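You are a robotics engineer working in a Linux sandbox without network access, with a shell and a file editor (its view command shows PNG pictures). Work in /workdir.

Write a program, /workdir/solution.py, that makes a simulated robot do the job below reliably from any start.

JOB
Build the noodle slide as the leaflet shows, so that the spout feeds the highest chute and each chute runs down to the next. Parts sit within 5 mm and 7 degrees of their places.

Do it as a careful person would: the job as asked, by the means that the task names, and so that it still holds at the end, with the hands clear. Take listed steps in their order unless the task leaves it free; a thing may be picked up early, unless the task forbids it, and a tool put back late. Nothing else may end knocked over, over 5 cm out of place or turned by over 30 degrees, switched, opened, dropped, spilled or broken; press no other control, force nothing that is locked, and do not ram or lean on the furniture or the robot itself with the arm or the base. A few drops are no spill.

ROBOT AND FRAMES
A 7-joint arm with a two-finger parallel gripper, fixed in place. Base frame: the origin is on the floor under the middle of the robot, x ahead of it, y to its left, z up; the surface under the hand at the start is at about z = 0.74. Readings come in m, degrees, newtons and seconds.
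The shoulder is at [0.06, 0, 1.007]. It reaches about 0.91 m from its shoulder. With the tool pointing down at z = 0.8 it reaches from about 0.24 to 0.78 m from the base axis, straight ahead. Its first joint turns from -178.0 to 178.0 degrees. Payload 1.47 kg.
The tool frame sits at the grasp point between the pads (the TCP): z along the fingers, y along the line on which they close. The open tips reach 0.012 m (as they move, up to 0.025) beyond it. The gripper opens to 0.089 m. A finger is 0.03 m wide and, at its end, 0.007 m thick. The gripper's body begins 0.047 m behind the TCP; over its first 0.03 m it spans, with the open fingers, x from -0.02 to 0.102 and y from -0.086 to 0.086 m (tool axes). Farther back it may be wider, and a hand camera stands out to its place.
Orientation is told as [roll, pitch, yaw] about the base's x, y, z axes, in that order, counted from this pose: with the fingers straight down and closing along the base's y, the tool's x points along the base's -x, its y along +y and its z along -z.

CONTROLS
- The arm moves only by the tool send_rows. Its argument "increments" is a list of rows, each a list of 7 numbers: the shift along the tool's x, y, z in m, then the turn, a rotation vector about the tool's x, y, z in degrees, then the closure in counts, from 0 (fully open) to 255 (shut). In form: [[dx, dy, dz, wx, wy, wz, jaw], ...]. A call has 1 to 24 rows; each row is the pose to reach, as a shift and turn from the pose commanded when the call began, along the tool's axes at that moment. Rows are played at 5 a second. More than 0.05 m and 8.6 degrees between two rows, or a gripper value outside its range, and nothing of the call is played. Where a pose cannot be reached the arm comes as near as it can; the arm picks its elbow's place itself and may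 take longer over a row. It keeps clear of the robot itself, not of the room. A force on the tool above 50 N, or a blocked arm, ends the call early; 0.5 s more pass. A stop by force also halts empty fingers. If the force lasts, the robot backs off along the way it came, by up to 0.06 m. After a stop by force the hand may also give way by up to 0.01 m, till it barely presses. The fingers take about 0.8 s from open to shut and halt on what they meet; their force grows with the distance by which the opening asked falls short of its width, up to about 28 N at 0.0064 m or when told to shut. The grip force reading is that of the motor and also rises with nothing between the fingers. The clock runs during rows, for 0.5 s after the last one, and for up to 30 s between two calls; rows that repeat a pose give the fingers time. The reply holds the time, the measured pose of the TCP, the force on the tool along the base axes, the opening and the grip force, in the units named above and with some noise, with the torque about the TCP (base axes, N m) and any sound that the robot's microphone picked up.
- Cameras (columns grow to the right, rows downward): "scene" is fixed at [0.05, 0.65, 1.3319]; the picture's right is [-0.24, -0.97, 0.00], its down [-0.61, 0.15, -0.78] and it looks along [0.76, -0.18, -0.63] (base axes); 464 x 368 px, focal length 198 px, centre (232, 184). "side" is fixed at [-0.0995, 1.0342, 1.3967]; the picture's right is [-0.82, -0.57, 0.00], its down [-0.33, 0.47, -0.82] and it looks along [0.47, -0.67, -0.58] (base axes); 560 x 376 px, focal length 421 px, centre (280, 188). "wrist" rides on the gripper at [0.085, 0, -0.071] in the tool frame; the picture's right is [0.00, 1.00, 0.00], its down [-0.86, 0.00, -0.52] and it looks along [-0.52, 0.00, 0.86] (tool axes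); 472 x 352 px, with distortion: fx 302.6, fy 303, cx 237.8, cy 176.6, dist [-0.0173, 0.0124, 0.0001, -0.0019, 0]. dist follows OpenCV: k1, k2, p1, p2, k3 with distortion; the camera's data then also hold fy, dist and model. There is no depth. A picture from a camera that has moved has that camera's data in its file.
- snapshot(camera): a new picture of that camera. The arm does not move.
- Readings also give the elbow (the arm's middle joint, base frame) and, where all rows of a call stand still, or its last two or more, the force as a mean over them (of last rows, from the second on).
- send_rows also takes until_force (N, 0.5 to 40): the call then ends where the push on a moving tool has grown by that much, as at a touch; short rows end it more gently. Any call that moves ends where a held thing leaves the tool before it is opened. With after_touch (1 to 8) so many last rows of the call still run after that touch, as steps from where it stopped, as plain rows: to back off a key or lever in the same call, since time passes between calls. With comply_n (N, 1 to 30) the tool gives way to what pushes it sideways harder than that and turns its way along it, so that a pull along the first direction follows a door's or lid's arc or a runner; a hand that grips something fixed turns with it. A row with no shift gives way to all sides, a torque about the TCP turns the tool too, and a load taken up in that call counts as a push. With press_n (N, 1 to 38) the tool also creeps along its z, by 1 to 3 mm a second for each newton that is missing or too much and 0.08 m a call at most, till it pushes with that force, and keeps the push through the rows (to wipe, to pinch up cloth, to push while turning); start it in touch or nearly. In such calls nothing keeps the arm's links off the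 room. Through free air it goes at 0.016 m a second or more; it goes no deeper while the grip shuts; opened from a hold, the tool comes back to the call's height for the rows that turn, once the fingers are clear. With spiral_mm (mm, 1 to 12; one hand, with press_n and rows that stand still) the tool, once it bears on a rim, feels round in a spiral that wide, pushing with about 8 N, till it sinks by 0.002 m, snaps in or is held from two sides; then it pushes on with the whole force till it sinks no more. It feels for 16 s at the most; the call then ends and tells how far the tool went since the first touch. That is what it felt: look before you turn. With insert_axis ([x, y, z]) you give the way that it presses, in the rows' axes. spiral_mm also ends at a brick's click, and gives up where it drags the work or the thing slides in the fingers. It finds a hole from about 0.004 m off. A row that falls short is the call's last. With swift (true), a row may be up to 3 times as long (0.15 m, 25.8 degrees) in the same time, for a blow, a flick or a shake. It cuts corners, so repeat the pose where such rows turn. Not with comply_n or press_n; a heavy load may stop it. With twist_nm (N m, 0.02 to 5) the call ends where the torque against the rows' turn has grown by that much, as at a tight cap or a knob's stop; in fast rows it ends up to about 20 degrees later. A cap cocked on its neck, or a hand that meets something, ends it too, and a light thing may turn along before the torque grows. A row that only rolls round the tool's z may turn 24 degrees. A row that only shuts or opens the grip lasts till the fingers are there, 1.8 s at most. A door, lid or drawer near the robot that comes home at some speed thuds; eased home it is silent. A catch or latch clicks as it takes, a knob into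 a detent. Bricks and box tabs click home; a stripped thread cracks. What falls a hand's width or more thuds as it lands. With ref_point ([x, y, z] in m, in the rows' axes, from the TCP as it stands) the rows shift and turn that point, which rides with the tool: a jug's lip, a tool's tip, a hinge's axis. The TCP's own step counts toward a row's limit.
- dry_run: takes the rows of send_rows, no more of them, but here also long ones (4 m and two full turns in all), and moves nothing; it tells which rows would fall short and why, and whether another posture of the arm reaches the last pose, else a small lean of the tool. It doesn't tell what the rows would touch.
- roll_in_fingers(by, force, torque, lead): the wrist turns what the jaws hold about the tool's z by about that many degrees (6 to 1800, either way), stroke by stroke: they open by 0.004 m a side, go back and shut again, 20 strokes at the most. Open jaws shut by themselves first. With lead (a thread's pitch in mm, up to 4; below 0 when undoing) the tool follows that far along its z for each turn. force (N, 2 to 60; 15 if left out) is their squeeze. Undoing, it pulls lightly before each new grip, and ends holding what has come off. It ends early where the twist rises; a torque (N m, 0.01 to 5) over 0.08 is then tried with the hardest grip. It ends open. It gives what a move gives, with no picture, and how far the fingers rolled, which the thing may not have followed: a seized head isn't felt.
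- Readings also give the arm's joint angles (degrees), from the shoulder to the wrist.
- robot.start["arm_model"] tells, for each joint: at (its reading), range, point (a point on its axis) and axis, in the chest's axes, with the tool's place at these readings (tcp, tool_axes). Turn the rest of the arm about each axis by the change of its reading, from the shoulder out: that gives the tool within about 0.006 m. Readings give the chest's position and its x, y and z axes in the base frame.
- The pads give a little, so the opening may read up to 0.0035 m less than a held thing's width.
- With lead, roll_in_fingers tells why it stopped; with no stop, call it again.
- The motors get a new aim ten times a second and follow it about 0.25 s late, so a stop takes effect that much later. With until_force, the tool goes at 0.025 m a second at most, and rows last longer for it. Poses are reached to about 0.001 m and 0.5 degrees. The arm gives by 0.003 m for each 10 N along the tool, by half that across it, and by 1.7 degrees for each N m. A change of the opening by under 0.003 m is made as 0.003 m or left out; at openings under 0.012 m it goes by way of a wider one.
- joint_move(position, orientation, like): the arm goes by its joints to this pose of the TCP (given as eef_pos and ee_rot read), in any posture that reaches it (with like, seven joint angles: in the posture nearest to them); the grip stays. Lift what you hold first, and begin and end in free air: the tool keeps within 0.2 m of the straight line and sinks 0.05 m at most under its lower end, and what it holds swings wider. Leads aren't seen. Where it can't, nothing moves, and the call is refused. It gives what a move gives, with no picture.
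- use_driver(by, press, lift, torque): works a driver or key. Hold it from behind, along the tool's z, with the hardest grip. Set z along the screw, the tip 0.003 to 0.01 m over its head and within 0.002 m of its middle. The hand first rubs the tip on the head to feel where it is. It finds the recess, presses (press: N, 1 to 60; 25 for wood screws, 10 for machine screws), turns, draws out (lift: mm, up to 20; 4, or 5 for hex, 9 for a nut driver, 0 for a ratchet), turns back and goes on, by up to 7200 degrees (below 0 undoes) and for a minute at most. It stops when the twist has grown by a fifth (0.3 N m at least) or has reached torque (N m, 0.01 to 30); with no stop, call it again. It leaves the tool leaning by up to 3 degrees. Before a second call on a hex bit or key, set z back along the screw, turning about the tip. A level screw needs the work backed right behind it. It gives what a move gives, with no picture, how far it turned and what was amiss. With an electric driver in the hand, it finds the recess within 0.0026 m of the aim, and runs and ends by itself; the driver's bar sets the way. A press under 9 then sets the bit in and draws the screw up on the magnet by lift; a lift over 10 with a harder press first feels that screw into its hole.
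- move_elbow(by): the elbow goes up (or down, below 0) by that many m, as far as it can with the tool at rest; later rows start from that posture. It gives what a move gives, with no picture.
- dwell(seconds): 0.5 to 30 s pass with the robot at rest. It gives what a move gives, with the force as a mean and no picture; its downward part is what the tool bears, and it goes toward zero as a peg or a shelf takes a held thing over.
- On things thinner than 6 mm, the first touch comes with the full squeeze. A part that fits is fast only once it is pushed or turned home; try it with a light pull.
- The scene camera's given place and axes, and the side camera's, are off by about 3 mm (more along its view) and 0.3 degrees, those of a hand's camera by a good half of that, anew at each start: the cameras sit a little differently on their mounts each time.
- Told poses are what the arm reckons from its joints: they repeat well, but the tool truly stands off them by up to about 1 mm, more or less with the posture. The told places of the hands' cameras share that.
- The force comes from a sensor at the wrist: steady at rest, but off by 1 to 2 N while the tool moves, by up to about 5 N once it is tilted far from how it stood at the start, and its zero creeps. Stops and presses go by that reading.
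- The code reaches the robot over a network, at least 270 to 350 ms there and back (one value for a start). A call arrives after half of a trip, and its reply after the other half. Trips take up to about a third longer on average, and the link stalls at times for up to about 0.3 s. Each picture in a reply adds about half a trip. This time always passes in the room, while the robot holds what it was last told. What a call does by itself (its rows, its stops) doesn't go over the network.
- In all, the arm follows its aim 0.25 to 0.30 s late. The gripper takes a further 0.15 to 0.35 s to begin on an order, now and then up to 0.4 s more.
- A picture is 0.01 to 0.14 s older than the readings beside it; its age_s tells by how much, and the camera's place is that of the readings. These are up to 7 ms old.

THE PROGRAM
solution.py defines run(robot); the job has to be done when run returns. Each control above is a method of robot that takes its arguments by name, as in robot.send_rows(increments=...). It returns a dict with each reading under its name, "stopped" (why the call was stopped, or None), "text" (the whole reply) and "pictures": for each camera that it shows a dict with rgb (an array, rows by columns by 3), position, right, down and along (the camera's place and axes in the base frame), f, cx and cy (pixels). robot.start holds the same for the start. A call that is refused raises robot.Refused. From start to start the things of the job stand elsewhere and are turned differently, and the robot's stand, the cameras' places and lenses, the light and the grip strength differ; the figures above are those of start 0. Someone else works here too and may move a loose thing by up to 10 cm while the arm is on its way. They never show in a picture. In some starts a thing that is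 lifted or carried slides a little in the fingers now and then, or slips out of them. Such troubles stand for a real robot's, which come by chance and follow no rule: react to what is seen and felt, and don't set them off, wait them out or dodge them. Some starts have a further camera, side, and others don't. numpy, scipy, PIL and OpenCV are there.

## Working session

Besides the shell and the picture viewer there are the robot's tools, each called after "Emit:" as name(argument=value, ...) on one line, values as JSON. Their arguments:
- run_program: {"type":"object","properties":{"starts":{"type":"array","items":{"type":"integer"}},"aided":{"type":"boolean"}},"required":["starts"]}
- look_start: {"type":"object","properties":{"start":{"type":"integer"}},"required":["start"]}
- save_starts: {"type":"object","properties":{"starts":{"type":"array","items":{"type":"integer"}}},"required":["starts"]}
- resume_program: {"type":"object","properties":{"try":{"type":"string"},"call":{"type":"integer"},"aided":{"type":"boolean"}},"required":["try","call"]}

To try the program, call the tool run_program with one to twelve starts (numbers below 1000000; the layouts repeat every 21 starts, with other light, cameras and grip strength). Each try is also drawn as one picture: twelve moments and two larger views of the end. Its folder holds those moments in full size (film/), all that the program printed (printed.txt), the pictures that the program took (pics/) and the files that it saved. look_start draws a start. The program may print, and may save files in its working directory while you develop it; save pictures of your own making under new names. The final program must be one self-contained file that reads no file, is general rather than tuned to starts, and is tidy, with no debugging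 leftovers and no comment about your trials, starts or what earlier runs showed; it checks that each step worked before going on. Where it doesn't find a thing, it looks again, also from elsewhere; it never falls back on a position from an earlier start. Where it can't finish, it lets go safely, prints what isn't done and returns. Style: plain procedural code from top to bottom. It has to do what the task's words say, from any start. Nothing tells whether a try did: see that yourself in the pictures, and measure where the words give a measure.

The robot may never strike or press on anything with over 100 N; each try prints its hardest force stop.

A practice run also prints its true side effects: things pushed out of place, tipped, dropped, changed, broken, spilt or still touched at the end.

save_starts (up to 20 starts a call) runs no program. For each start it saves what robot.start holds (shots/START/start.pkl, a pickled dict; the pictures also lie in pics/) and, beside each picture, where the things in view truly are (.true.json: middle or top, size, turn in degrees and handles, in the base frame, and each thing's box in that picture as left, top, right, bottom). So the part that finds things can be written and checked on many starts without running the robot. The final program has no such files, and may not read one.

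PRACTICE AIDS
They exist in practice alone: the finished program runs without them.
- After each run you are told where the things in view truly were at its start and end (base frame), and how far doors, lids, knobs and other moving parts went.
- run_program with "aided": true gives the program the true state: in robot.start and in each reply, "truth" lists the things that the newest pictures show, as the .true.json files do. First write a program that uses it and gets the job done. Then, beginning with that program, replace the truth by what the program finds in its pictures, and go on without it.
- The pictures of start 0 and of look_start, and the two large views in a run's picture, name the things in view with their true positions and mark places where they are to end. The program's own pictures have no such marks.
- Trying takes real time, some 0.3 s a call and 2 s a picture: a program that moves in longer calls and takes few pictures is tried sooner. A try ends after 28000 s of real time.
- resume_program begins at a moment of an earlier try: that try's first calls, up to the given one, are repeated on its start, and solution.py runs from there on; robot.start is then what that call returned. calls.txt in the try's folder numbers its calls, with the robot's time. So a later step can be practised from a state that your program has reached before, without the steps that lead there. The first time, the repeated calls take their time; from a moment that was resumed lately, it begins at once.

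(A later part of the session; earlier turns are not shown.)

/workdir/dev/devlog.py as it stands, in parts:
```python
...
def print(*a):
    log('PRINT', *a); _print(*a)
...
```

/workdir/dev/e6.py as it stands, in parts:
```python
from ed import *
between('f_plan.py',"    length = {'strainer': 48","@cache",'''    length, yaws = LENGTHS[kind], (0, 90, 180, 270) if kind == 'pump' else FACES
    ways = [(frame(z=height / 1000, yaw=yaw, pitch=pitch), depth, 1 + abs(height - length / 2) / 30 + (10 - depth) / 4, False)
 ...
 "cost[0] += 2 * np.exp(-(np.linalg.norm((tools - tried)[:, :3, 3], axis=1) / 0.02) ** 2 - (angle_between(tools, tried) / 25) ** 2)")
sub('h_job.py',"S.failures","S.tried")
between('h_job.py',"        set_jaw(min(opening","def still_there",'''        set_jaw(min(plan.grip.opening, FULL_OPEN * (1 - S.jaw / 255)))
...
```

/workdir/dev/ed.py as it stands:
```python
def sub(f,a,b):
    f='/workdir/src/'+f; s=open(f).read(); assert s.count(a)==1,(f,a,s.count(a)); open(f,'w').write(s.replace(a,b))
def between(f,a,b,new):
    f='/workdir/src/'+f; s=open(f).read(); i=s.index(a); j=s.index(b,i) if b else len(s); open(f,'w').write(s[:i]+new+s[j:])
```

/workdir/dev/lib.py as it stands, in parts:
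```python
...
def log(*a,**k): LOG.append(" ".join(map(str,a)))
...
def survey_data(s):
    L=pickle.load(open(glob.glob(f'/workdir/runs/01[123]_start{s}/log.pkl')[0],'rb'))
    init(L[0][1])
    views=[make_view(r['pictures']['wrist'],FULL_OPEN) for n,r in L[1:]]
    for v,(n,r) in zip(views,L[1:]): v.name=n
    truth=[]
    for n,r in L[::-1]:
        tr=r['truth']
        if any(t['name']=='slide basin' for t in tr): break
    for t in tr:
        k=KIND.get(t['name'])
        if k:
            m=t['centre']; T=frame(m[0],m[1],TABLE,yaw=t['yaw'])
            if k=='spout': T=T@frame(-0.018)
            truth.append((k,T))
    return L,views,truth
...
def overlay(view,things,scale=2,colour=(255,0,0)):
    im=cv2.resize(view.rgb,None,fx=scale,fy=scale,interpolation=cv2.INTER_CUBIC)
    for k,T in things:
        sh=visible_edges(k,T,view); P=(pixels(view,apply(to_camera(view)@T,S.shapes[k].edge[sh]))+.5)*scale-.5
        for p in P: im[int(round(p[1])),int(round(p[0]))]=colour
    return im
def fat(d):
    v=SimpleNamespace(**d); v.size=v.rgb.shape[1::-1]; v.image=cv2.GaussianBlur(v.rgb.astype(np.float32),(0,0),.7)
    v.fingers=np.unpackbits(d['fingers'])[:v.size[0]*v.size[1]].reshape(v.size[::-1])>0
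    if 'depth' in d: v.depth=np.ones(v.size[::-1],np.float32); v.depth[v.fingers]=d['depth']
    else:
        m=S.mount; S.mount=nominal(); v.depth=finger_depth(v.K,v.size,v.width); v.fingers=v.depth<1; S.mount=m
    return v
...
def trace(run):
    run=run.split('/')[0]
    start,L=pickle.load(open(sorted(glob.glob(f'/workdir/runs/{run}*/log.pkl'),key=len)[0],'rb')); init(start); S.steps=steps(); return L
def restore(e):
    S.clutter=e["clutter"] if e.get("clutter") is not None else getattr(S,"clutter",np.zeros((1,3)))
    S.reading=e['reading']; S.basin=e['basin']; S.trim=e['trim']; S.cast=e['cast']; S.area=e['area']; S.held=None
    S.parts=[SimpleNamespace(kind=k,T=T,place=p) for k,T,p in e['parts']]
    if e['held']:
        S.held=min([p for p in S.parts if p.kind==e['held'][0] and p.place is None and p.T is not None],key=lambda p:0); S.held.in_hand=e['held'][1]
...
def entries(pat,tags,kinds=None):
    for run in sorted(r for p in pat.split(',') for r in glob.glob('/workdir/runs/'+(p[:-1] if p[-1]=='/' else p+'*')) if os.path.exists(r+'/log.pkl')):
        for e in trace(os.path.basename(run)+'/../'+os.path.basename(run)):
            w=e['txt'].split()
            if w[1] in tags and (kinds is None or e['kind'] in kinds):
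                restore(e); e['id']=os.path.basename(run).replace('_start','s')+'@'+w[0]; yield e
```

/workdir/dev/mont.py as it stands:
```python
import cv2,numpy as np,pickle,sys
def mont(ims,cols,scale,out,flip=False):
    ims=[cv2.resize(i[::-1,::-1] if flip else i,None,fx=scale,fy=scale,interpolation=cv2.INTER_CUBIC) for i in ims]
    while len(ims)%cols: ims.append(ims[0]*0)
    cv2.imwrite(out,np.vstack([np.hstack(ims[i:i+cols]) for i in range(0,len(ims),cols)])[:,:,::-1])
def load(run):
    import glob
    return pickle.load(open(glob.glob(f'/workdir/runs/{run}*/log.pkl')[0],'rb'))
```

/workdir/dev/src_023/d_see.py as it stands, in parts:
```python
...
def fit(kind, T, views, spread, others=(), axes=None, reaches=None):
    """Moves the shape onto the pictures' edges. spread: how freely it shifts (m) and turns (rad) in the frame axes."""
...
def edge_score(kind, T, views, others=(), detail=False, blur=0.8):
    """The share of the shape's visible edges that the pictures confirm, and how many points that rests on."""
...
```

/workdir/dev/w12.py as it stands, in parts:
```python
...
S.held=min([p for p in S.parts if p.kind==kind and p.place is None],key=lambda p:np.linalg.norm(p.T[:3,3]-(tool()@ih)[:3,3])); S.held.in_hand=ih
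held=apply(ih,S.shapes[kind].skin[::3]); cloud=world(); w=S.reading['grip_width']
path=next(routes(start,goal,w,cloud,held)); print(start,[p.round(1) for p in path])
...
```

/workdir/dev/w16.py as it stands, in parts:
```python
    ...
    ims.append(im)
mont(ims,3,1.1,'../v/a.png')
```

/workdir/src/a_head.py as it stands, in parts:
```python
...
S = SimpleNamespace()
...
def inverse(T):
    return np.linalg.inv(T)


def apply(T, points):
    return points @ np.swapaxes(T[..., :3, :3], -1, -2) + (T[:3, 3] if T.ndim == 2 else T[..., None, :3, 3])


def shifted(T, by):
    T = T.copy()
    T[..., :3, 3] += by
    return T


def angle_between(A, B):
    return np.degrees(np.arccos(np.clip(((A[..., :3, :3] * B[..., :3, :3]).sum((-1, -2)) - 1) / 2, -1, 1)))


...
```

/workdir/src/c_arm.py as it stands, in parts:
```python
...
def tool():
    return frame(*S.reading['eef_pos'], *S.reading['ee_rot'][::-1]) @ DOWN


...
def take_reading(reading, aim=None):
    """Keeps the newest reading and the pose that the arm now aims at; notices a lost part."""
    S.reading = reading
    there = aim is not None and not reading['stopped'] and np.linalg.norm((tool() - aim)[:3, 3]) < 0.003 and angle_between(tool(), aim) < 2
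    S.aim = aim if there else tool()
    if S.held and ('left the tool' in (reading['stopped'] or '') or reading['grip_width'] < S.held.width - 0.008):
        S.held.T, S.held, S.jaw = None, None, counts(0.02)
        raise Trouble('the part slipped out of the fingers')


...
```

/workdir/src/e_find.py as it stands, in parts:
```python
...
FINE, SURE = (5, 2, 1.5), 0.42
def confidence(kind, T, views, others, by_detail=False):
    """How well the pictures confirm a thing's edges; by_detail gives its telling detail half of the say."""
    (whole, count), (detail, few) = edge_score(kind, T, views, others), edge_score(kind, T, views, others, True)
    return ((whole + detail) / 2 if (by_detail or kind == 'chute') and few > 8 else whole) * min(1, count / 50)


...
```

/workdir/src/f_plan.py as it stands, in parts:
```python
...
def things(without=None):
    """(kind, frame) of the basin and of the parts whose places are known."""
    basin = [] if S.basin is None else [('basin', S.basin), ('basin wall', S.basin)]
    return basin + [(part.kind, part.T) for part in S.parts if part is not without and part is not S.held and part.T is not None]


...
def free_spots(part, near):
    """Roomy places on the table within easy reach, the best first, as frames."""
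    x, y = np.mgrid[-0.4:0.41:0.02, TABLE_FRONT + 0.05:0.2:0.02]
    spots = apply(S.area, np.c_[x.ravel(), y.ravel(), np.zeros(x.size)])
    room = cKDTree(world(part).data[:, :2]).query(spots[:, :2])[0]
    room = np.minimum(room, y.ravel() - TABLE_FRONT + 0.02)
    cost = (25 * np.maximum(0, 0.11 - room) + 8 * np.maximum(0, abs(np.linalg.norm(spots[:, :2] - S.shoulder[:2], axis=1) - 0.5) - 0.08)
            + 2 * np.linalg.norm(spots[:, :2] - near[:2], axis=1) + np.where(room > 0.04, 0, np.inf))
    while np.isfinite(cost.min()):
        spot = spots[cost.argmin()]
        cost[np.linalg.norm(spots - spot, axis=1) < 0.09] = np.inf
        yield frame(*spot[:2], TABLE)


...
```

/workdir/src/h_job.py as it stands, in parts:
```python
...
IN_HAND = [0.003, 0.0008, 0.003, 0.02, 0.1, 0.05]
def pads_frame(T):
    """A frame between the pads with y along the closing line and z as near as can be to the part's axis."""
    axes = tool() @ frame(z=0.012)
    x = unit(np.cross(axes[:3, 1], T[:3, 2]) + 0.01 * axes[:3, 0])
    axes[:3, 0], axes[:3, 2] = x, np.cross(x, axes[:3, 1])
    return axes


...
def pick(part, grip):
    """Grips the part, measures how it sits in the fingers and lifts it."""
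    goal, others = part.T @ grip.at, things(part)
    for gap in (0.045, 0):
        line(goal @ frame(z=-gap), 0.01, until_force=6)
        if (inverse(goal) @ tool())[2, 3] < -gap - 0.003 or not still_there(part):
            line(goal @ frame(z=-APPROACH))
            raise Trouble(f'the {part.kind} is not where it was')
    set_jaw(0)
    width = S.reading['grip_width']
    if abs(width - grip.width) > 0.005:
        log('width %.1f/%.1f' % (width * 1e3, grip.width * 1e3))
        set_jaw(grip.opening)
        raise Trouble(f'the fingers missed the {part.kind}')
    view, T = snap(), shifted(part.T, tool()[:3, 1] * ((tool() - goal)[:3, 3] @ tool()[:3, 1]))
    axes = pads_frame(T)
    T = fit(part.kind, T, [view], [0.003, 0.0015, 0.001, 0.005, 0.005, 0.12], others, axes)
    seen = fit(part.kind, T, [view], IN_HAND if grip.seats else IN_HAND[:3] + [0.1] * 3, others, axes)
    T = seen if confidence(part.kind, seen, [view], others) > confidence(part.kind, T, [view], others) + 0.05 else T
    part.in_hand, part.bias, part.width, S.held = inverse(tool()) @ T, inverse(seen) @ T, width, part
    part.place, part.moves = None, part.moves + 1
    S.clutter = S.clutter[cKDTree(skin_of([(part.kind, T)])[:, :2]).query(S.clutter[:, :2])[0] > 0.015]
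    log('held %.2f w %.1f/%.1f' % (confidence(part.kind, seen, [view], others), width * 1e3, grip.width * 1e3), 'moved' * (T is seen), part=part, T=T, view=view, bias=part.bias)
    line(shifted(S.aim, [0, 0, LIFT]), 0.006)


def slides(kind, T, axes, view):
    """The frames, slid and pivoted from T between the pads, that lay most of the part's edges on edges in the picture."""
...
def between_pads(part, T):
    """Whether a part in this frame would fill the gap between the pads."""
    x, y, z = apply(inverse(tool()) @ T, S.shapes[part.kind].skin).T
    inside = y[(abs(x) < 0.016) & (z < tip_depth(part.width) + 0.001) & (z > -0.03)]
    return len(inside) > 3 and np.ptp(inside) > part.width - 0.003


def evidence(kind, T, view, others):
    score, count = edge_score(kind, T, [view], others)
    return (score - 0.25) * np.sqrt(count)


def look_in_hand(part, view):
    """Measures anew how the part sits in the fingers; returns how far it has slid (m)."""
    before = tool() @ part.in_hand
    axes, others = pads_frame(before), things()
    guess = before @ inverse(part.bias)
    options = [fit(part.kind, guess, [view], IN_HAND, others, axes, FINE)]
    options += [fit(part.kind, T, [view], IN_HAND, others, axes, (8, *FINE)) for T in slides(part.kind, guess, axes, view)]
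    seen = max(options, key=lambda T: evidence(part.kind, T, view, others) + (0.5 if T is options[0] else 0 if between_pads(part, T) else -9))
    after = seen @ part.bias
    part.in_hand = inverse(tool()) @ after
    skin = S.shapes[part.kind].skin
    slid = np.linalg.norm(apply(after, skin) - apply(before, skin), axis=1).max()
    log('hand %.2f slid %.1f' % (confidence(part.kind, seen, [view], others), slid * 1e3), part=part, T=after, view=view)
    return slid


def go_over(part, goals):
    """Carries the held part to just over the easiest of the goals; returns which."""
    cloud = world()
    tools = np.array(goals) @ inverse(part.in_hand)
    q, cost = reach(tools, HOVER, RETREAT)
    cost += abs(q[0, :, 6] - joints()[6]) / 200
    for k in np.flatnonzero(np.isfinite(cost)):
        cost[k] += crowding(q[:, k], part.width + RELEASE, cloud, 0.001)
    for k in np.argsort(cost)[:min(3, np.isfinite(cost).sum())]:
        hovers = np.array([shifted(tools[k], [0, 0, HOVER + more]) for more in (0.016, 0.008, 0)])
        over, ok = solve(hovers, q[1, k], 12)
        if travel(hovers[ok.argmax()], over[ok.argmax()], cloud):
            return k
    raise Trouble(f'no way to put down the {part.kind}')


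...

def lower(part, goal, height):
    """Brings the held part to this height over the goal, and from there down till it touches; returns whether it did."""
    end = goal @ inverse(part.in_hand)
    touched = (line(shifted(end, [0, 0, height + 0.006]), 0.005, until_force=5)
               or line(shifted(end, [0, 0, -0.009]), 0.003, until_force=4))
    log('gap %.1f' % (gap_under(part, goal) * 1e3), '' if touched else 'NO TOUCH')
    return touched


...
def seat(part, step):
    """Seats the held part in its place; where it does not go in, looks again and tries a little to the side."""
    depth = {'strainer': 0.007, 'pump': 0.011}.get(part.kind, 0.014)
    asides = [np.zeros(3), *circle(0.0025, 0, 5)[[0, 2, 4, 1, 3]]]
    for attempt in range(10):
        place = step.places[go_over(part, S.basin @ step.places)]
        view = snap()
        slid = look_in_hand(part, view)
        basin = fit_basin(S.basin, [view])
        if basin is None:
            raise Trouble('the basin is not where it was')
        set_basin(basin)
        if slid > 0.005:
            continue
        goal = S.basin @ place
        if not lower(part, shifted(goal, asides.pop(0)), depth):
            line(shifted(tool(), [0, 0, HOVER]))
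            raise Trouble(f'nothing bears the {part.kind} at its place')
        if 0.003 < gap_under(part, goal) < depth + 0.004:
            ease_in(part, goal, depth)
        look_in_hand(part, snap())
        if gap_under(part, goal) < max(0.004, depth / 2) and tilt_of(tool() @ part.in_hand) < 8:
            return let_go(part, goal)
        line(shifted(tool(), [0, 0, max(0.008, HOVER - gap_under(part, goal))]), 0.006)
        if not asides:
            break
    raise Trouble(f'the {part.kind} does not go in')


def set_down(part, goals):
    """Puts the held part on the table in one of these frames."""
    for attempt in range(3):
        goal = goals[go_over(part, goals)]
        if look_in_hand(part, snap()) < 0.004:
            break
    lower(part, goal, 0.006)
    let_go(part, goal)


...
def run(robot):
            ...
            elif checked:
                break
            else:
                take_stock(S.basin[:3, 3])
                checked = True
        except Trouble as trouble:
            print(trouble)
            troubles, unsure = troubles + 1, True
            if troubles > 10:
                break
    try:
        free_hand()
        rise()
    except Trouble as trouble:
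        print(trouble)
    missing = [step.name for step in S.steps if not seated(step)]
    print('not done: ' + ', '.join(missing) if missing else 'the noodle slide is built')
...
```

View /workdir/v/a.png

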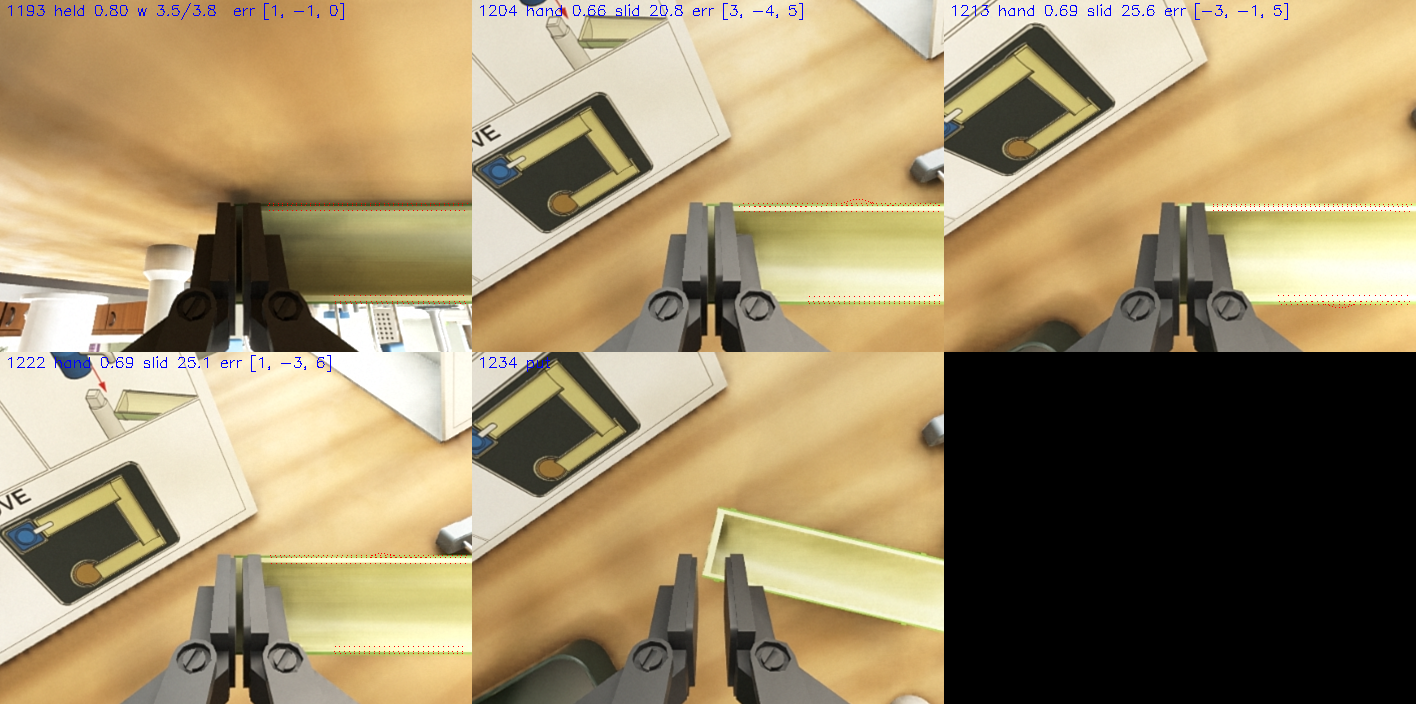

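```bash
cd /workdir/dev; cat > x4.py <<'E'
from lib import *
for run in sys.argv[1].split(','):
  for r in sorted(glob.glob('/workdir/runs/'+run+'*')):
    if not os.path.exists(r+'/log.pkl'): continue
    L=trace(os.path.basename(r)); prev=None
    for e in L:
        w=e['txt'].split()
        if w[1]=='held': prev=e; bias=e['more']['bias']
        if w[1]=='hand':
            slid=float(w[4])
            if slid>6 and prev is not None:
                restore(e); kind=e['kind']; v=fat(e['view'])
                part=S.held; before=tool()@prev['held'][1]; part.width=e['reading']['grip_width']
                S.held.T=None
                axes=pads_frame(before) ; others=things(); guess=before@inverse(bias)
                o0=fit(kind,guess,[v],IN_HAND,others,axes,FINE); seen=e['T']@inverse(bias)
                sk=S.shapes[kind].skin
                print(os.path.basename(r),kind,e['txt'][:70],'| o0 %.2f (%.2f,%d) moved %.0f; seen %.2f (%.2f,%d) ang %.0f'%(evidence(kind,o0,v,others),*edge_score(kind,o0,[v],others),1e3*np.linalg.norm(apply(o0,sk)-apply(guess,sk),axis=1).max(),evidence(kind,seen,v,others),*edge_score(kind,seen,[v],others),angle_between(seen,guess)))
            prev=e
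E
python3 x4.py 021,022,023,025,027 2>&1 | tail -40
```

```text
022_start42 chute  508 hand 0.58 slid 9.5 err [0, -1, 1] yaw -0 tilt 3/3 | o0 5.67 (0.53,408) moved 1; seen 7.62 (0.63,411) ang 3
022_start47 chute  577 hand 0.65 slid 6.5 err [1, -2, 0] yaw -0 tilt 4/4 | o0 7.83 (0.70,306) moved 6; seen 8.47 (0.73,310) ang 4
022_start48 pump  199 hand 0.70 slid 7.8 err [0, 1, 0] yaw -0 tilt 3/4 | o0 2.16 (0.40,202) moved 6; seen 6.45 (0.70,202) ang 3
022_start48 riser  530 hand 0.66 slid 17.2 err [-2, -10, 1] yaw 0 tilt 6/2 | o0 5.13 (0.63,185) moved 0; seen 5.93 (0.66,205) ang 6
023_start54 pump  267 hand 0.76 slid 6.3 err [0, 0, 0] yaw 0 tilt 2/3 | o0 2.17 (0.41,179) moved 2; seen 6.95 (0.76,185) ang 3
027_start61 chute  440 hand 0.44 slid 10.4 err [-2, 1, -1] yaw 1 tilt 5/9 | o0 6.14 (0.53,492) moved 10; seen 6.14 (0.53,492) ang 5
027_start61 chute  448 hand 0.57 slid 58.0 err [9, 7, -27] yaw -9 tilt 20/7 | o0 7.67 (0.59,499) moved 2; seen 8.76 (0.64,513) ang 23
027_start61 chute  460 hand 0.45 slid 56.5 err [5, 3, -1] yaw 1 tilt 19/21 | o0 5.54 (0.49,514) moved 4; seen 6.72 (0.55,503) ang 21
027_start61 chute  470 hand 0.57 slid 55.8 err [8, 9, -26] yaw -9 tilt 19/7 | o0 7.07 (0.56,504) moved 2; seen 8.83 (0.64,521) ang 21
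027_start63 tall post  902 hand 0.63 slid 7.7 err [0, -1, 0] yaw -1 tilt 0/0 | o0 3.18 (0.44,293) moved 3; seen 6.74 (0.63,308) ang 0
027_start63 chute 1204 hand 0.66 slid 20.8 err [3, -4, 5] yaw -3 tilt 26/1 | o0 5.59 (0.64,208) moved 1; seen 6.39 (0.66,248) ang 26
027_start63 chute 1213 hand 0.69 slid 25.6 err [-3, -1, 5] yaw 1 tilt 34/25 | o0 6.20 (0.68,204) moved 3; seen 6.80 (0.69,240) ang 35
027_start63 chute 1222 hand 0.69 slid 25.1 err [1, -3, 6] yaw -2 tilt 33/14 | o0 6.13 (0.64,244) moved 2; seen 6.97 (0.69,250) ang 33
027_start66 chute  577 hand 0.58 slid 8.6 err [-1, 0, -1] yaw -1 tilt 4/4 | o0 8.03 (0.69,338) moved 9; seen 8.03 (0.69,338) ang 4
027_start66 chute  627 hand 0.53 slid 16.6 err [1, -1, -1] yaw -1 tilt 8/13 | o0 3.75 (0.42,490) moved 7; seen 8.11 (0.62,484) ang 8
027_start66 riser  712 hand 0.60 slid 6.9 err [-1, -3, -1] yaw 1 tilt 3/1 | o0 2.95 (0.60,72) moved 7; seen 2.95 (0.60,72) ang 3
027_start68 riser  543 hand 0.62 slid 6.2 err [0, 0, 0] yaw 0 tilt 0/0 | o0 5.56 (0.58,283) moved 3; seen 6.34 (0.62,296) ang 1
027_start70 chute  396 hand 0.72 slid 13.1 err [-1, 0, 0] yaw -0 tilt 7/7 | o0 6.57 (0.57,417) moved 13; seen 9.31 (0.70,419) ang 7
```

```bash
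cd /workdir/dev; cat > /tmp/e.py <<'E'
from ed import *
between('h_job.py',"    before = tool() @ part.in_hand\n    axes, others = pads_frame(before)","def go_over",'''    before, skin = tool() @ part.in_hand, S.shapes[part.kind].skin
    axes, others, guess = pads_frame(before), things(), before @ inverse(part.bias)
    slipped = [fit(part.kind, T, [view], IN_HAND, others, axes, (8, *FINE)) for T in slides(part.kind, guess, axes, view)]
    options = [fit(part.kind, guess, [view], IN_HAND, others, axes, FINE)] + [T for T in slipped if between_pads(part, T)]
    slid = np.linalg.norm(apply(np.array(options), skin) - apply(guess, skin), axis=2).max(1)
    merit = np.array([evidence(part.kind, T, view, others) for T in options]) - 40 * slid
    merit[0] += 0.4
    part.in_hand = inverse(tool()) @ options[merit.argmax()] @ part.bias
    log('hand %.2f slid %.1f' % (confidence(part.kind, options[merit.argmax()], [view], others), slid[merit.argmax()] * 1e3), part=part, T=tool() @ part.in_hand, view=view)
    return slid[merit.argmax()]


''')
sub('h_job.py','''def lower(part, goal, height):
    """Brings the held part to this height over the goal, and from there down till it touches; returns whether it did."""''','''def lower(part, goal, height, beyond):
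    """Brings the held part to a height over the goal, then down, at most so far beyond it; returns whether it touched."""''')
sub('h_job.py',"shifted(end, [0, 0, -0.009])","shifted(end, [0, 0, -beyond])")
sub('h_job.py',"shifted(goal, asides.pop(0)), depth)","shifted(goal, asides.pop(0)), depth, 0.009)")
sub('h_job.py',"lower(part, goal, 0.006)","lower(part, goal, 0.006, 0.03)")
sub('h_job.py',"if abs(width - grip.width) > 0.005:","if abs(width - grip.width) > 0.005 or width < 0.001:")
sub('h_job.py',"if troubles > 10:","if troubles > 14:")
sub('c_arm.py',"reading['grip_width'] < S.held.width - 0.008","reading['grip_width'] < max(0.0008, S.held.width - 0.008)")
sub('f_plan.py',"+ 2 * np.linalg.norm(spots[:, :2] - near[:2], axis=1) + np.where","+ 2 * np.linalg.norm(spots[:, :2] - near[:2], axis=1) + 3 * np.maximum(0, abs(x.ravel()) - 0.28)\n            + np.where")
E
PYTHONPATH=. python3 /tmp/e.py; cd ..; dev/build.sh dev; python3 -c "import solution"; cat dev/tr.sh dev/rec.sh dev/verdict.py dev/hook_drop.py
```

```text
1748 lines
#!/bin/bash
# tr.sh run from to : notable events only (ALL=1 for everything)
F=" option\| ways \| plan \| line\| snug\| basin score 0.[5-9]\| note .* 0.[5-9]. \(seated\|loose\)\| near\| there 0.[5-9]\|[0-9] put\| stock\| held 0.[5-9]. w [0-9./]* *err\|hand 0.[5-9]. slid [0-2]\.\| gap -\?[0-2]\."
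[ -n "$ALL" ] && F=" line *$"
grep -v "$F" /workdir/runs/$1/trace.txt | awk -v a=${2:-0} -v b=${3:-99999} '($1+0>=a && $1+0<=b) || $1=="STOP"' | sed 's/stopped in row [0-9]*: //; s/; the commanded.*//; s/ tilt 0\/0//; s/, /,/g; s/  */ /g; s/chute on the //; s/price //' | cut -c1-80 | paste -sd'|' | sed 's/| /|/g'
#!/bin/bash
# rec.sh run [from to]: only the recovery-related events
grep -v " option\| ways \| plan \| line\| snug\| basin score\| note .* seated\| near\| there 0.[5-9]\| stock\|hand 0.[5-9]. slid [0-2]\.\| gap -\?[0-2]\.[0-9] *$\| press \| gap 1[0-4]\|== .* seat\| note .* 0.[5-9]. loose err \[-\?[012], -\?[012], -\?[012]\] yaw -\?[0-9]* tilt [01]/0\|put err \[-\?[012], -\?[012], -\?[0123]\] yaw -\?[0-9]* tilt [01]/[01]$\|held 0.[5-9].* err \[-\?[012], -\?[012], -\?[012]\] yaw -\?[0-9]* tilt [01]/[01]$" /workdir/runs/$1/trace.txt | awk -v a=${2:-0} -v b=${3:-99999} '($1+0>=a && $1+0<=b) || $1=="STOP"' | sed 's/stopped in row [0-9]*: //; s/; the commanded.*//; s/ tilt 0\/0//; s/, /,/g; s/  */ /g; s/chute on the //; s/price //; s/ err//; s/ yaw / y/; s/ tilt / t/; s/PRINT //; s/ loose//' | cut -c1-70 | paste -sd'|' | sed 's/| /|/g'
import sys,glob,os
from lib import *
def verdict(L):
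    tr={}
    truth=L[-1]['truth']
    return truth
for run in sorted(r for p in sys.argv[1].split(',') for r in glob.glob('/workdir/runs/'+p+'*')):
    t=open(run+'/trace.txt').read().splitlines()
    print(run[-6:].split('t')[-1], t[-1].split()[0], '|'.join(l.strip().replace('PRINT ','').replace('the ','')[:44] for l in t if 'PRINT' in l or 'STOP' in l or 'no route' in l or 'drag' in l or 'refused 0' in l)[:600])


_joint_move = joint_move
_dropped = []
def joint_move(goal, q, splits=2):
    rng = np.random.default_rng(int(abs(S.reading['time']) * 1000))
    part = S.held
    if part and not any(p is part for p in _dropped) and (part.kind in DROP_KINDS):
        _dropped.append(part)
        if rng.random() < DROP_P:
            via = joints() + (q - joints()) * rng.uniform(.25, .9)
            _joint_move(forward(via)[0][0], via)
            S.held.T, S.held = None, None
            set_jaw(part.width + 0.008)
            raise Trouble('DROP ' + part.kind)
    return _joint_move(goal, q, splits)
```

Emit:
run_program(starts=[82,90,91,84,72,103], aided=true)

```text
start 82: the program ran to its end; ended at 741 s after 421 calls; force stops 0; side effects: none; picture: runs/028_start82/film.png
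truly, at the start (base frame, m): short post middle [0.42, 0.071, 0.772], turned 133.0 degrees; bamboo chute middle [0.431, 0.601, 0.766], turned 77.0 degrees; medium post middle [0.548, 0.113, 0.794], turned 20.0 degrees; bamboo chute middle [0.568, 0.646, 0.766], turned 96.0 degrees; tall post middle [0.642, 0.173, 0.815], turned -160.0 degrees; bamboo chute middle [0.671, 0.619, 0.766], turned 121.0 degrees; noodle strainer middle [0.424, 0.37, 0.764], turned 177.0 degrees; water pump middle [0.405, 0.175, 0.767], turned -92.0 degrees; riser pipe middle [0.559, 0.199, 0.823], turned 98.0 degrees; spout head middle [0.418, 0.272, 0.756], turned 120.0 degrees; plate hoop middle [0.43, -0.065, 0.776], turned -180.0 degrees; slide basin middle [0.595, 0.375, 0.755], turned -90.0 degrees; plate hoop middle [0.482, -0.065, 0.776], turned -180.0 degrees; plate hoop middle [0.534, -0.065, 0.776], turned -180.0 degrees; plate hoop middle [0.586, -0.065, 0.776], turned -180.0 degrees; plate hoop middle [0.638, -0.065, 0.776], turned -180.0 degrees
truly, at the end (base frame, m): short post middle [0.527, 0.345, 0.785], turned 180.0 degrees; bamboo chute middle [0.527, 0.344, 0.829], turned 90.0 degrees; medium post middle [0.605, 0.295, 0.806], turned 90.0 degrees; bamboo chute middle [0.606, 0.295, 0.872], turned 180.0 degrees; tall post middle [0.66, 0.375, 0.828], turned 91.0 degrees; bamboo chute middle [0.66, 0.376, 0.915], turned -90.0 degrees; noodle strainer middle [0.536, 0.435, 0.771], turned -93.0 degrees; water pump middle [0.66, 0.476, 0.774], turned 0.0 degrees; riser pipe middle [0.659, 0.476, 0.87], turned -180.0 degrees; spout head middle [0.66, 0.458, 0.955], turned -90.0 degrees; slide basin middle [0.595, 0.375, 0.755], turned -90.0 degrees; plate hoop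 middle [0.482, -0.065, 0.776], turned -180.0 degrees; plate hoop middle [0.534, -0.065, 0.776], turned -180.0 degrees; plate hoop middle [0.43, -0.065, 0.776], turned -180.0 degrees; plate hoop middle [0.586, -0.065, 0.776], turned -180.0 degrees
the noodle slide is built
cpu 126

start 90: the program ran to its end; ended at 818 s after 445 calls; force stops 0; side effects: none; picture: runs/028_start90/film.png
truly, at the start (base frame, m): short post middle [0.64, 0.051, 0.772], turned -168.0 degrees; bamboo chute middle [0.525, 0.641, 0.766], turned 110.0 degrees; medium post middle [0.655, 0.159, 0.794], turned -91.0 degrees; bamboo chute middle [0.415, 0.591, 0.766], turned 93.0 degrees; tall post middle [0.485, 0.193, 0.815], turned -33.0 degrees; bamboo chute middle [0.649, 0.628, 0.766], turned -84.0 degrees; noodle strainer middle [0.449, 0.119, 0.764], turned 27.0 degrees; water pump middle [0.438, 0.419, 0.767], turned -31.0 degrees; riser pipe middle [0.713, 0.077, 0.823], turned -94.0 degrees; spout head middle [0.45, 0.042, 0.756], turned -168.0 degrees; slide basin middle [0.595, 0.375, 0.755], turned -90.0 degrees; plate hoop middle [0.43, -0.065, 0.776], turned -180.0 degrees
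truly, at the end (base frame, m): short post middle [0.527, 0.345, 0.785], turned 0.0 degrees; bamboo chute middle [0.606, 0.295, 0.872], turned 180.0 degrees; medium post middle [0.605, 0.295, 0.806], turned -90.0 degrees; bamboo chute middle [0.527, 0.344, 0.829], turned 90.0 degrees; tall post middle [0.66, 0.375, 0.828], turned 90.0 degrees; bamboo chute middle [0.66, 0.376, 0.915], turned -90.0 degrees; noodle strainer middle [0.537, 0.435, 0.771], turned 118.0 degrees; water pump middle [0.659, 0.476, 0.774], turned 90.0 degrees; riser pipe middle [0.659, 0.476, 0.87], turned -91.0 degrees; spout head middle [0.659, 0.458, 0.955], turned -90.0 degrees; slide basin middle [0.595, 0.375, 0.755], turned -90.0 degrees; plate hoop middle [0.482, -0.065, 0.776], turned -180.0 degrees; plate hoop middle [0.534, -0.065, 0.776], turned -180.0 degrees; plate hoop middle [0.43, -0.065, 0.776], turned -180.0 degrees; plate hoop middle [0.586, -0.065, 0.776], turned -180.0 degrees
the noodle slide is built
cpu 122

start 91: the program ran to its end; ended at 776 s after 440 calls; force stops 0; side effects: none; picture: runs/028_start91/film.png
truly, at the start (base frame, m): short post middle [0.74, 0.076, 0.772], turned 57.0 degrees; bamboo chute middle [0.362, 0.619, 0.766], turned 107.0 degrees; medium post middle [0.628, 0.052, 0.794], turned -167.0 degrees; bamboo chute middle [0.525, 0.571, 0.766], turned -96.0 degrees; tall post middle [0.696, 0.162, 0.815], turned -60.0 degrees; bamboo chute middle [0.676, 0.569, 0.766], turned 102.0 degrees; noodle strainer middle [0.363, 0.484, 0.764], turned -35.0 degrees; water pump middle [0.431, 0.059, 0.767], turned 31.0 degrees; riser pipe middle [0.34, 0.06, 0.823], turned 33.0 degrees; spout head middle [0.379,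 0.385, 0.756], turned 67.0 degrees; plate hoop middle [0.38, -0.115, 0.776], turned -180.0 degrees; plate hoop middle [0.432, -0.115, 0.776], turned -180.0 degrees; plate hoop middle [0.484, -0.115, 0.776], turned -180.0 degrees; slide basin middle [0.545, 0.325, 0.755], turned -90.0 degrees; plate hoop middle [0.536, -0.115, 0.776], turned -180.0 degrees; plate hoop middle [0.588, -0.115, 0.776], turned -180.0 degrees
truly, at the end (base frame, m): short post middle [0.477, 0.295, 0.785], turned 88.0 degrees; bamboo chute middle [0.477, 0.294, 0.829], turned 87.0 degrees; medium post middle [0.555, 0.245, 0.806], turned 180.0 degrees; bamboo chute middle [0.556, 0.245, 0.872], turned 180.0 degrees; tall post middle [0.61, 0.325, 0.828], turned 1.0 degrees; bamboo chute middle [0.61, 0.326, 0.915], turned -90.0 degrees; noodle strainer middle [0.486, 0.385, 0.771], turned -126.0 degrees; water pump middle [0.609, 0.426, 0.774], turned 90.0 degrees; riser pipe middle [0.609, 0.426, 0.87], turned -88.0 degrees; spout head middle [0.609, 0.408, 0.955], turned -90.0 degrees; slide basin middle [0.545, 0.325, 0.755], turned -90.0 degrees; leaflet middle [0.847, 0.411, 0.873], turned -87.0 degrees
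no way to put down the spout
the noodle slide is built
cpu 115

start 84: the program ran to its end; ended at 1452 s after 722 calls; force stops 0; side effects: none; picture: runs/028_start84/film.png
truly, at the start (base frame, m): short post middle [0.636, 0.111, 0.772], turned -49.0 degrees; bamboo chute middle [0.325, 0.698, 0.766], turned -62.0 degrees; medium post middle [0.337, 0.078, 0.794], turned 129.0 degrees; bamboo chute middle [0.482, 0.619, 0.766], turned -7.0 degrees; tall post middle [0.513, 0.139, 0.815], turned 102.0 degrees; bamboo chute middle [0.55, 0.718, 0.766], turned -21.0 degrees; noodle strainer middle [0.332, 0.206, 0.764], turned -155.0 degrees; water pump middle [0.51, 0.217, 0.767], turned -139.0 degrees; riser pipe middle [0.438, 0.118, 0.823], turned 2.0 degrees; spout head middle [0.332, 0.4, 0.756], turned -176.0 degrees; plate hoop middle [0.434, -0.015, 0.776], turned -180.0 degrees; plate hoop middle [0.486, -0.015, 0.776], turned -180.0 degrees; plate hoop middle [0.382, -0.015, 0.776], turned -180.0 degrees; peg tip middle [0.325, -0.14, 0.751], turned 90.0 degrees; plate hoop middle [0.538, -0.015, 0.776], turned -180.0 degrees; peg tip middle [0.325, -0.195, 0.751], turned 90.0 degrees
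truly, at the end (base frame, m): short post middle [0.429, 0.387, 0.785], turned -89.0 degrees; bamboo chute middle [0.43, 0.386, 0.829], turned 91.0 degrees; medium post middle [0.509, 0.338, 0.806], turned -179.0 degrees; bamboo chute middle [0.51, 0.338, 0.872], turned -179.0 degrees; tall post middle [0.561, 0.42, 0.828], turned 2.0 degrees; bamboo chute middle [0.562, 0.42, 0.915], turned -89.0 degrees; noodle strainer middle [0.437, 0.478, 0.771], turned -161.0 degrees; water pump middle [0.559, 0.521, 0.774], turned 1.0 degrees; riser pipe middle [0.559, 0.521, 0.87], turned 91.0 degrees; spout head middle [0.559, 0.503, 0.955], turned -89.0 degrees; slide basin middle [0.497, 0.418, 0.755], turned -89.0 degrees; leaflet middle [0.786, 0.324, 0.873], turned -88.0 degrees
the part slipped out of the fingers
the part slipped out of the fingers
the part slipped out of the fingers
no way to put down the chute
no way to put down the chute
no way to put down the chute
no way to put down the chute
no way to put down the chute
no way to put down the chute
no way to put down the chute
the noodle slide is built
cpu 490

start 72: the program ran to its end; ended at 676 s after 375 calls; force stops 0; side effects: none; picture: runs/028_start72/film.png
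truly, at the start (base frame, m): short post middle [0.728, 0.201, 0.772], turned 162.0 degrees; bamboo chute middle [0.392, 0.684, 0.766], turned 121.0 degrees; medium post middle [0.427, 0.117, 0.794], turned 43.0 degrees; bamboo chute middle [0.593, 0.632, 0.766], turned -84.0 degrees; tall post middle [0.555, 0.098, 0.815], turned -160.0 degrees; bamboo chute middle [0.526, 0.662, 0.766], turned 92.0 degrees; noodle strainer middle [0.418, 0.411, 0.764], turned -72.0 degrees; water pump middle [0.744, 0.107, 0.767], turned -34.0 degrees; riser pipe middle [0.572, 0.167, 0.823], turned -135.0 degrees; spout head middle [0.466, 0.187, 0.756], turned -36.0 degrees; slide basin middle [0.595, 0.375, 0.755], turned -90.0 degrees
truly, at the end (base frame, m): short post middle [0.527, 0.345, 0.785], turned 90.0 degrees; bamboo chute middle [0.527, 0.344, 0.829], turned 90.0 degrees; medium post middle [0.605, 0.295, 0.806], turned 0.0 degrees; bamboo chute middle [0.66, 0.377, 0.915], turned -90.0 degrees; tall post middle [0.66, 0.376, 0.828], turned -180.0 degrees; bamboo chute middle [0.606, 0.295, 0.872], turned 180.0 degrees; noodle strainer middle [0.538, 0.435, 0.771], turned -70.0 degrees; water pump middle [0.659, 0.477, 0.774], turned 0.0 degrees; riser pipe middle [0.659, 0.477, 0.87], turned 179.0 degrees; spout head middle [0.659, 0.458, 0.955], turned -90.0 degrees; slide basin middle [0.595, 0.375, 0.755], turned -90.0 degrees; plate hoop middle [0.482, -0.065, 0.776], turned -180.0 degrees; plate hoop middle [0.534, -0.065, 0.776], turned -180.0 degrees; plate hoop middle [0.43, -0.065, 0.776], turned -180.0 degrees; plate hoop middle [0.586, -0.065, 0.776], turned -180.0 degrees
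the noodle slide is built
cpu 103

start 103: the program ran to its end; ended at 783 s after 416 calls; force stops 0; side effects: none; picture: runs/028_start103/film.png
truly, at the start (base frame, m): short post middle [0.42, 0.071, 0.772], turned 133.0 degrees; bamboo chute middle [0.431, 0.601, 0.766], turned 77.0 degrees; medium post middle [0.548, 0.113, 0.794], turned 20.0 degrees; bamboo chute middle [0.568, 0.646, 0.766], turned 96.0 degrees; tall post middle [0.642, 0.173, 0.815], turned -160.0 degrees; bamboo chute middle [0.671, 0.619, 0.766], turned 121.0 degrees; noodle strainer middle [0.424, 0.37, 0.764], turned 177.0 degrees; water pump middle [0.405, 0.175, 0.767], turned -92.0 degrees; riser pipe middle [0.559, 0.199, 0.823], turned 98.0 degrees; spout head middle [0.418, 0.272, 0.756], turned 120.0 degrees
truly, at the end (base frame, m): short post middle [0.527, 0.345, 0.785], turned -179.0 degrees; bamboo chute middle [0.527, 0.344, 0.829], turned 90.0 degrees; medium post middle [0.605, 0.296, 0.806], turned 90.0 degrees; bamboo chute middle [0.606, 0.296, 0.872], turned 180.0 degrees; tall post middle [0.66, 0.375, 0.828], turned 90.0 degrees; bamboo chute middle [0.66, 0.376, 0.915], turned -90.0 degrees; noodle strainer middle [0.537, 0.436, 0.771], turned 176.0 degrees; water pump middle [0.659, 0.476, 0.774], turned 0.0 degrees; riser pipe middle [0.659, 0.476, 0.87], turned 178.0 degrees; spout head middle [0.659, 0.458, 0.955], turned -90.0 degrees; slide basin middle [0.595, 0.375, 0.755], turned -90.0 degrees; plate hoop middle [0.482, -0.065, 0.776], turned -180.0 degrees; plate hoop middle [0.534, -0.065, 0.776], turned -180.0 degrees; plate hoop middle [0.43, -0.065, 0.776], turned -180.0 degrees; plate hoop middle [0.586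, -0.065, 0.776], turned -180.0 degrees
the noodle slide is built
cpu 117
```

```bash
cd /workdir; for s in 82 90 103; do echo "## $s"; dev/rec.sh 028_start$s; done; echo "## 91"; dev/tr.sh 028_start91 600; echo "## 84"; dev/rec.sh 028_start84
```

```text
## 82
 105 survey|239 gap 9.7 |395 == medium post move 8.1 grip 2.1|416 held 0.66 w 2.7/4.6 [0,1,0] y-1 t0/7|489 == tall post move 9.8 grip 2.2|513 held 0.60 w 5.1/5.9 moved [-1,1,1] y0 t7/8|518 refused 2 [ 36. -6. -1. 118. -25. 83. -144.] [47.2 57.2 -4.9 37.7|518 refused 1 [ 41. 25. -3. 78. -12. 67. -22.] [47.2 57.2 -4.9 37.7 -|529 hand 0.63 slid 3.9 [2,2,2] y1 t1/1|683 refused 2 [ 29. 46. 6. 50. 19. 64. 128.] [ 51.1 6.2 -1.8 106.1 -2|686 refused 1 [ 29. 46. 6. 50. 19. 64. 128.] [41.9 26.2 -0.4 78.2 -2.|691 hand 0.68 slid 6.5 [0,1,0] y0 t5/5|740 the noodle slide is built|740 end
## 90
 116 survey|235 note short post 0.49 [0,0,-1] y-2|244 there 0.47 [0,0,0] y-2|308 hand 0.56 slid 4.5 [0,1,-1] y0|420 == medium post move 7.6 grip 1.7|445 held 0.51 w 2.7/4.6 moved [0,2,-2] y-0 t3/7|450 refused 2 [ 18. 38. -2. 54. -7. 108. -108.] [ 60.5 53.2 -5.3 38.2|450 refused 1 [39. 46. -4. 46. -8. 88. 9.] [ 60.5 53.2 -5.3 38.2 -8.5|462 hand 0.57 slid 6.3 [0,-2,-2] y0 t2/4|526 == tall post move 10.2 grip 2.9|551 held 0.35 w 2.7/4.5 [-2,-3,-2] y1 t0/7|556 refused 2 [33. 49. -1. 38. -6. 94. 32.] [ 48.5 51.1 -0.9 43.8 -12|567 hand 0.77 slid 14.7 [1,-1,-2] y1 t5/8|686 == spout move 12.4 grip 1.0|761 refused 2 [ 30. 51. 5. 38. 17. 71. 131.] [ 2.400e+01 1.530e+01 -1|764 refused 1 [ 30. 51. 5. 38. 17. 71. 131.] [27.3 32.9 2. 62. 2.5 88|817 the noodle slide is built|817 end
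## 103
 117 survey|258 gap 9.9 |425 == medium post move 8.2 grip 2.1|447 held 0.77 w 2.9/4.6 moved [-1,1,2] y0 t4/6|527 == tall post move 9.8 grip 2.2|552 held 0.47 w 5.2/5.9 [0,2,0] y-2 t1/6|558 refused 2 [ 40. -3. -2. 116. -29. 87. -142.] [ 47. 58.1 -3.9 36.3|558 refused 1 [ 43. 28. -3. 76. -16. 69. -20.] [ 47. 58.1 -3.9 36.3 -|570 hand 0.45 slid 2.5 [4,-1,-2] y-2 t1/6|724 refused 2 [ 29. 47. 5. 49. 19. 64. 129.] [ 50.7 6.5 -1.4 105.8 -2|728 refused 1 [ 29. 47. 5. 49. 19. 64. 129.] [40.1 26.4 2. 78. -2.9 7|782 the noodle slide is built|782 end
## 91
 601 press 0.0: 3.6 [-0.9 -0.7]|606 hand 0.42 slid 7.9 err [1,3,4] yaw -5 tilt 3/0|613 == spout seat 2.7 grip 0.2|647 hand 0.69 slid 6.0 err [1,0,0] yaw -0 tilt 5/4|647 PRINT no way to put down the spout|654 hand 0.73 slid 4.9 err [1,0,0] yaw -0 tilt 4/4|701 == spout seat 2.5 grip 1.0|734 hand 0.74 slid 4.6 err [0,0,0] yaw 1 tilt 4/4|776 PRINT the noodle slide is built|776 end
## 84
 109 survey|STOP joint_move the held thing left the tool|327 the part slipped out of the fingers|359 note tall post 0.63 [0,0,1] y-29 t103/102|390 note tall post 0.65 [0,0,1] y-29 t102/102|390 == tall post move 30.6 grip 4.3|409 note tall post 0.70 [0,-1,1] y-30 t103/102|421 held 0.71 w 31.2/30.8 moved [0,0,2] y-29 t102/102|441 note tall post 0.64 [0,-1,1] y-1 t90/90|441 put [0,-1,1] y-1 t90/90|441 == tall post move 19.6 grip 3.8|453 note tall post 0.70 [-1,0,-1] y-3 t91/90|466 held 0.74 w 31.2/32.4 [0,2,0] y-3 t91/90|476 hand 0.66 slid 4.3 [2,-2,1] y10 t1/1|490 note tall post 0.64 [2,-3,2] y2|490 put [2,-3,0] y2|572 hand 0.37 slid 47.9 [3,-54,23] y-0 t22/23|577 hand 0.32 slid 11.1 [1,-51,6] y-0 t1/4|582 hand 0.32 slid 0.6 [0,-51,6] y0 t0/4|585 the part slipped out of the fingers|616 note chute 0.25 lost [-29,6,1] y137|616 note chute 0.74 [1,0,1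] y0 t85/85|616 note chute 0.73 [1,1,-1] y-0 t2/0|662 note chute 0.74 [1,0,1] y0 t84/85|708 drag [-20. -20. 0.] [3,6,1] y-1 t84/85|740 note chute 0.71 [0,-2,1] y-166 t85/85|788 note chute 0.62 [0,-2,1] y-167 t85/85|788 == tall post move 17.1 grip 0.1|STOP joint_move the held thing left the tool|834 the part slipped out of the fingers|862 note chute 0.74 [1,1,0] y-0 t85/85|892 note chute 0.76 [1,1,1] y-0 t85/85|892 == short post move 14.7 grip 3.7|907 note chute 0.74 [1,0,1] y-1 t85/85|919 held 0.62 w 6.4/7.8 moved [1,0,0] y0 t79/79|921 no route [ 85. 41. -10. 90. -37. 61. 32.] [ 24.5 57.7 11.2 62.5 3|921 no way to put down the chute|921 no route [ 85. 41. -10. 90. -37. 61. 32.] [ 24.5 57.7 11.2 62.5 3|921 no route [ 88. 29. -15. 112. -53. 35. 23.] [ 24.5 57.7 11.2 62.5 |921 no route [ 41. 33. 7. 101. 34. 67. 141.] [ 24.5 57.7 11.2 62.5 30|921 no way to put down the chute|921 no route [ 44. 23. -2. 115. -16. 78. 74.] [ 24.5 57.7 11.2 62.5 3|921 no route [ 54. 17. -4. 124. -29. 69. 62.] [ 24.5 57.7 11.2 62.5 3|921 no route [ 61. 9. -4. 137. -45. 56. 53.] [ 24.5 57.7 11.2 62.5 30|921 no way to put down the chute|921 no way to put down the chute|921 no route [ 87. 38. -8. 95. -37. 77. -144.] [ 24.5 57.7 11.2 62.5 |921 no route [ 88. 43. -10. 87. -37. 67. -6.] [ 24.5 57.7 11.2 62.5 3|921 no route [ 91. 28. -13. 114. -57. 41. -11.] [ 24.5 57.7 11.2 62.5|921 no way to put down the chute|921 no route [ 47. 26. -1. 111. -4. 90. -104.] [ 24.5 57.7 11.2 62.5 |921 no route [ 34. 29. 1. 107. 10. 90. -90.] [ 24.5 57.7 11.2 62.5 30|921 no route [ 58. 19. -2. 123. -18. 83. -117.] [ 24.5 57.7 11.2 62.5|921 no way to put down the chute|921 no route [ 52. 20. -6. 124. -44. 68. -137.] [ 24.5 57.7 11.2 62.5|921 no route [ 48. 33. -4. 101. -25. 86. -128.] [ 24.5 57.7 11.2 62.5|921 no way to put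 down the chute|987 note chute 0.76 [2,0,1] y-0 t85/85|1030 note chute 0.73 [2,0,1] y-0 t85/85|1030 == short post move 20.0 grip 3.1|1047 note chute 0.68 [2,0,1] y-0 t86/85|1059 held 0.66 w 4.8/5.9 moved [1,0,0] y0 t81/80|1078 hand 0.71 slid 4.6 [-1,2,3] y-1 t1/3|1229 == tall post move 9.1 grip 1.7|1256 held 0.74 w 5.2/5.9 moved [1,0,1] y0 t5/6|1452 the noodle slide is built|1452 end
```

```bash
cd /workdir; ALL=1 dev/tr.sh 028_start84 535 600; echo;  dev/tr.sh 028_start84 780 865; cd dev; cat > x3.py <<'E'
from lib import *
ims=[]
run,a,b=sys.argv[1],int(sys.argv[2]),int(sys.argv[3])
for e in entries(run,('held','hand','put')+tuple(sys.argv[4:])):
    t=int(e['txt'].split()[0])
    if a<t<b:
        v=fat(e['view']); im=overlay(v,[(e['kind'],e['T'])],1) if e['T'] is not None else v.rgb.copy()
        cv2.putText(im,e['txt'][:40],(5,15),0,.5,(0,0,255),1); ims.append(im)
mont(ims,3,1,'../v/a.png')
E
python3 x3.py 028_start84 540 600 there
```

```text
STOP joint_move the held thing left the tool|537 basin score 0.52 610 [0.3 0.1 0.1] -0.0|537 snug 0.66|537 note tall post 0.66 seated err [0,1,0] yaw 2|537 put err [0,0,0] yaw 0|537 plan 943 2 2 1|537 == short post seat 1.1 grip 0.2|549 note chute 0.67 loose err [1,0,0] yaw 0|549 near err [1,0,0] yaw 0|553 there 0.67 err [1,0,0] yaw 0|558 there 0.71 err [1,0,0] yaw 0|562 held 0.70 w 39.6/39.9 err [0,-1,0] yaw 0|572 hand 0.37 slid 47.9 err [3,-54,23] yaw -0 tilt 22/23|572 basin score 0.77 108 [ 1.9 -6.5 0.2] 1.2|577 hand 0.32 slid 11.1 err [1,-51,6] yaw -0 tilt 1/4|577 basin score 0.77 158 [-0.3 -0.5 -0. ] 0.1|582 hand 0.32 slid 0.6 err [0,-51,6] yaw 0 tilt 0/4|582 basin score 0.80 152 [ 0.2 -0.1 -0.1] 0.0|585 PRINT the part slipped out of the fingers|STOP joint_move the held thing left the tool

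STOP joint_move the held thing left the tool|788 == tall post move 17.1 grip 0.1|STOP joint_move the held thing left the tool|834 PRINT the part slipped out of the fingers
```

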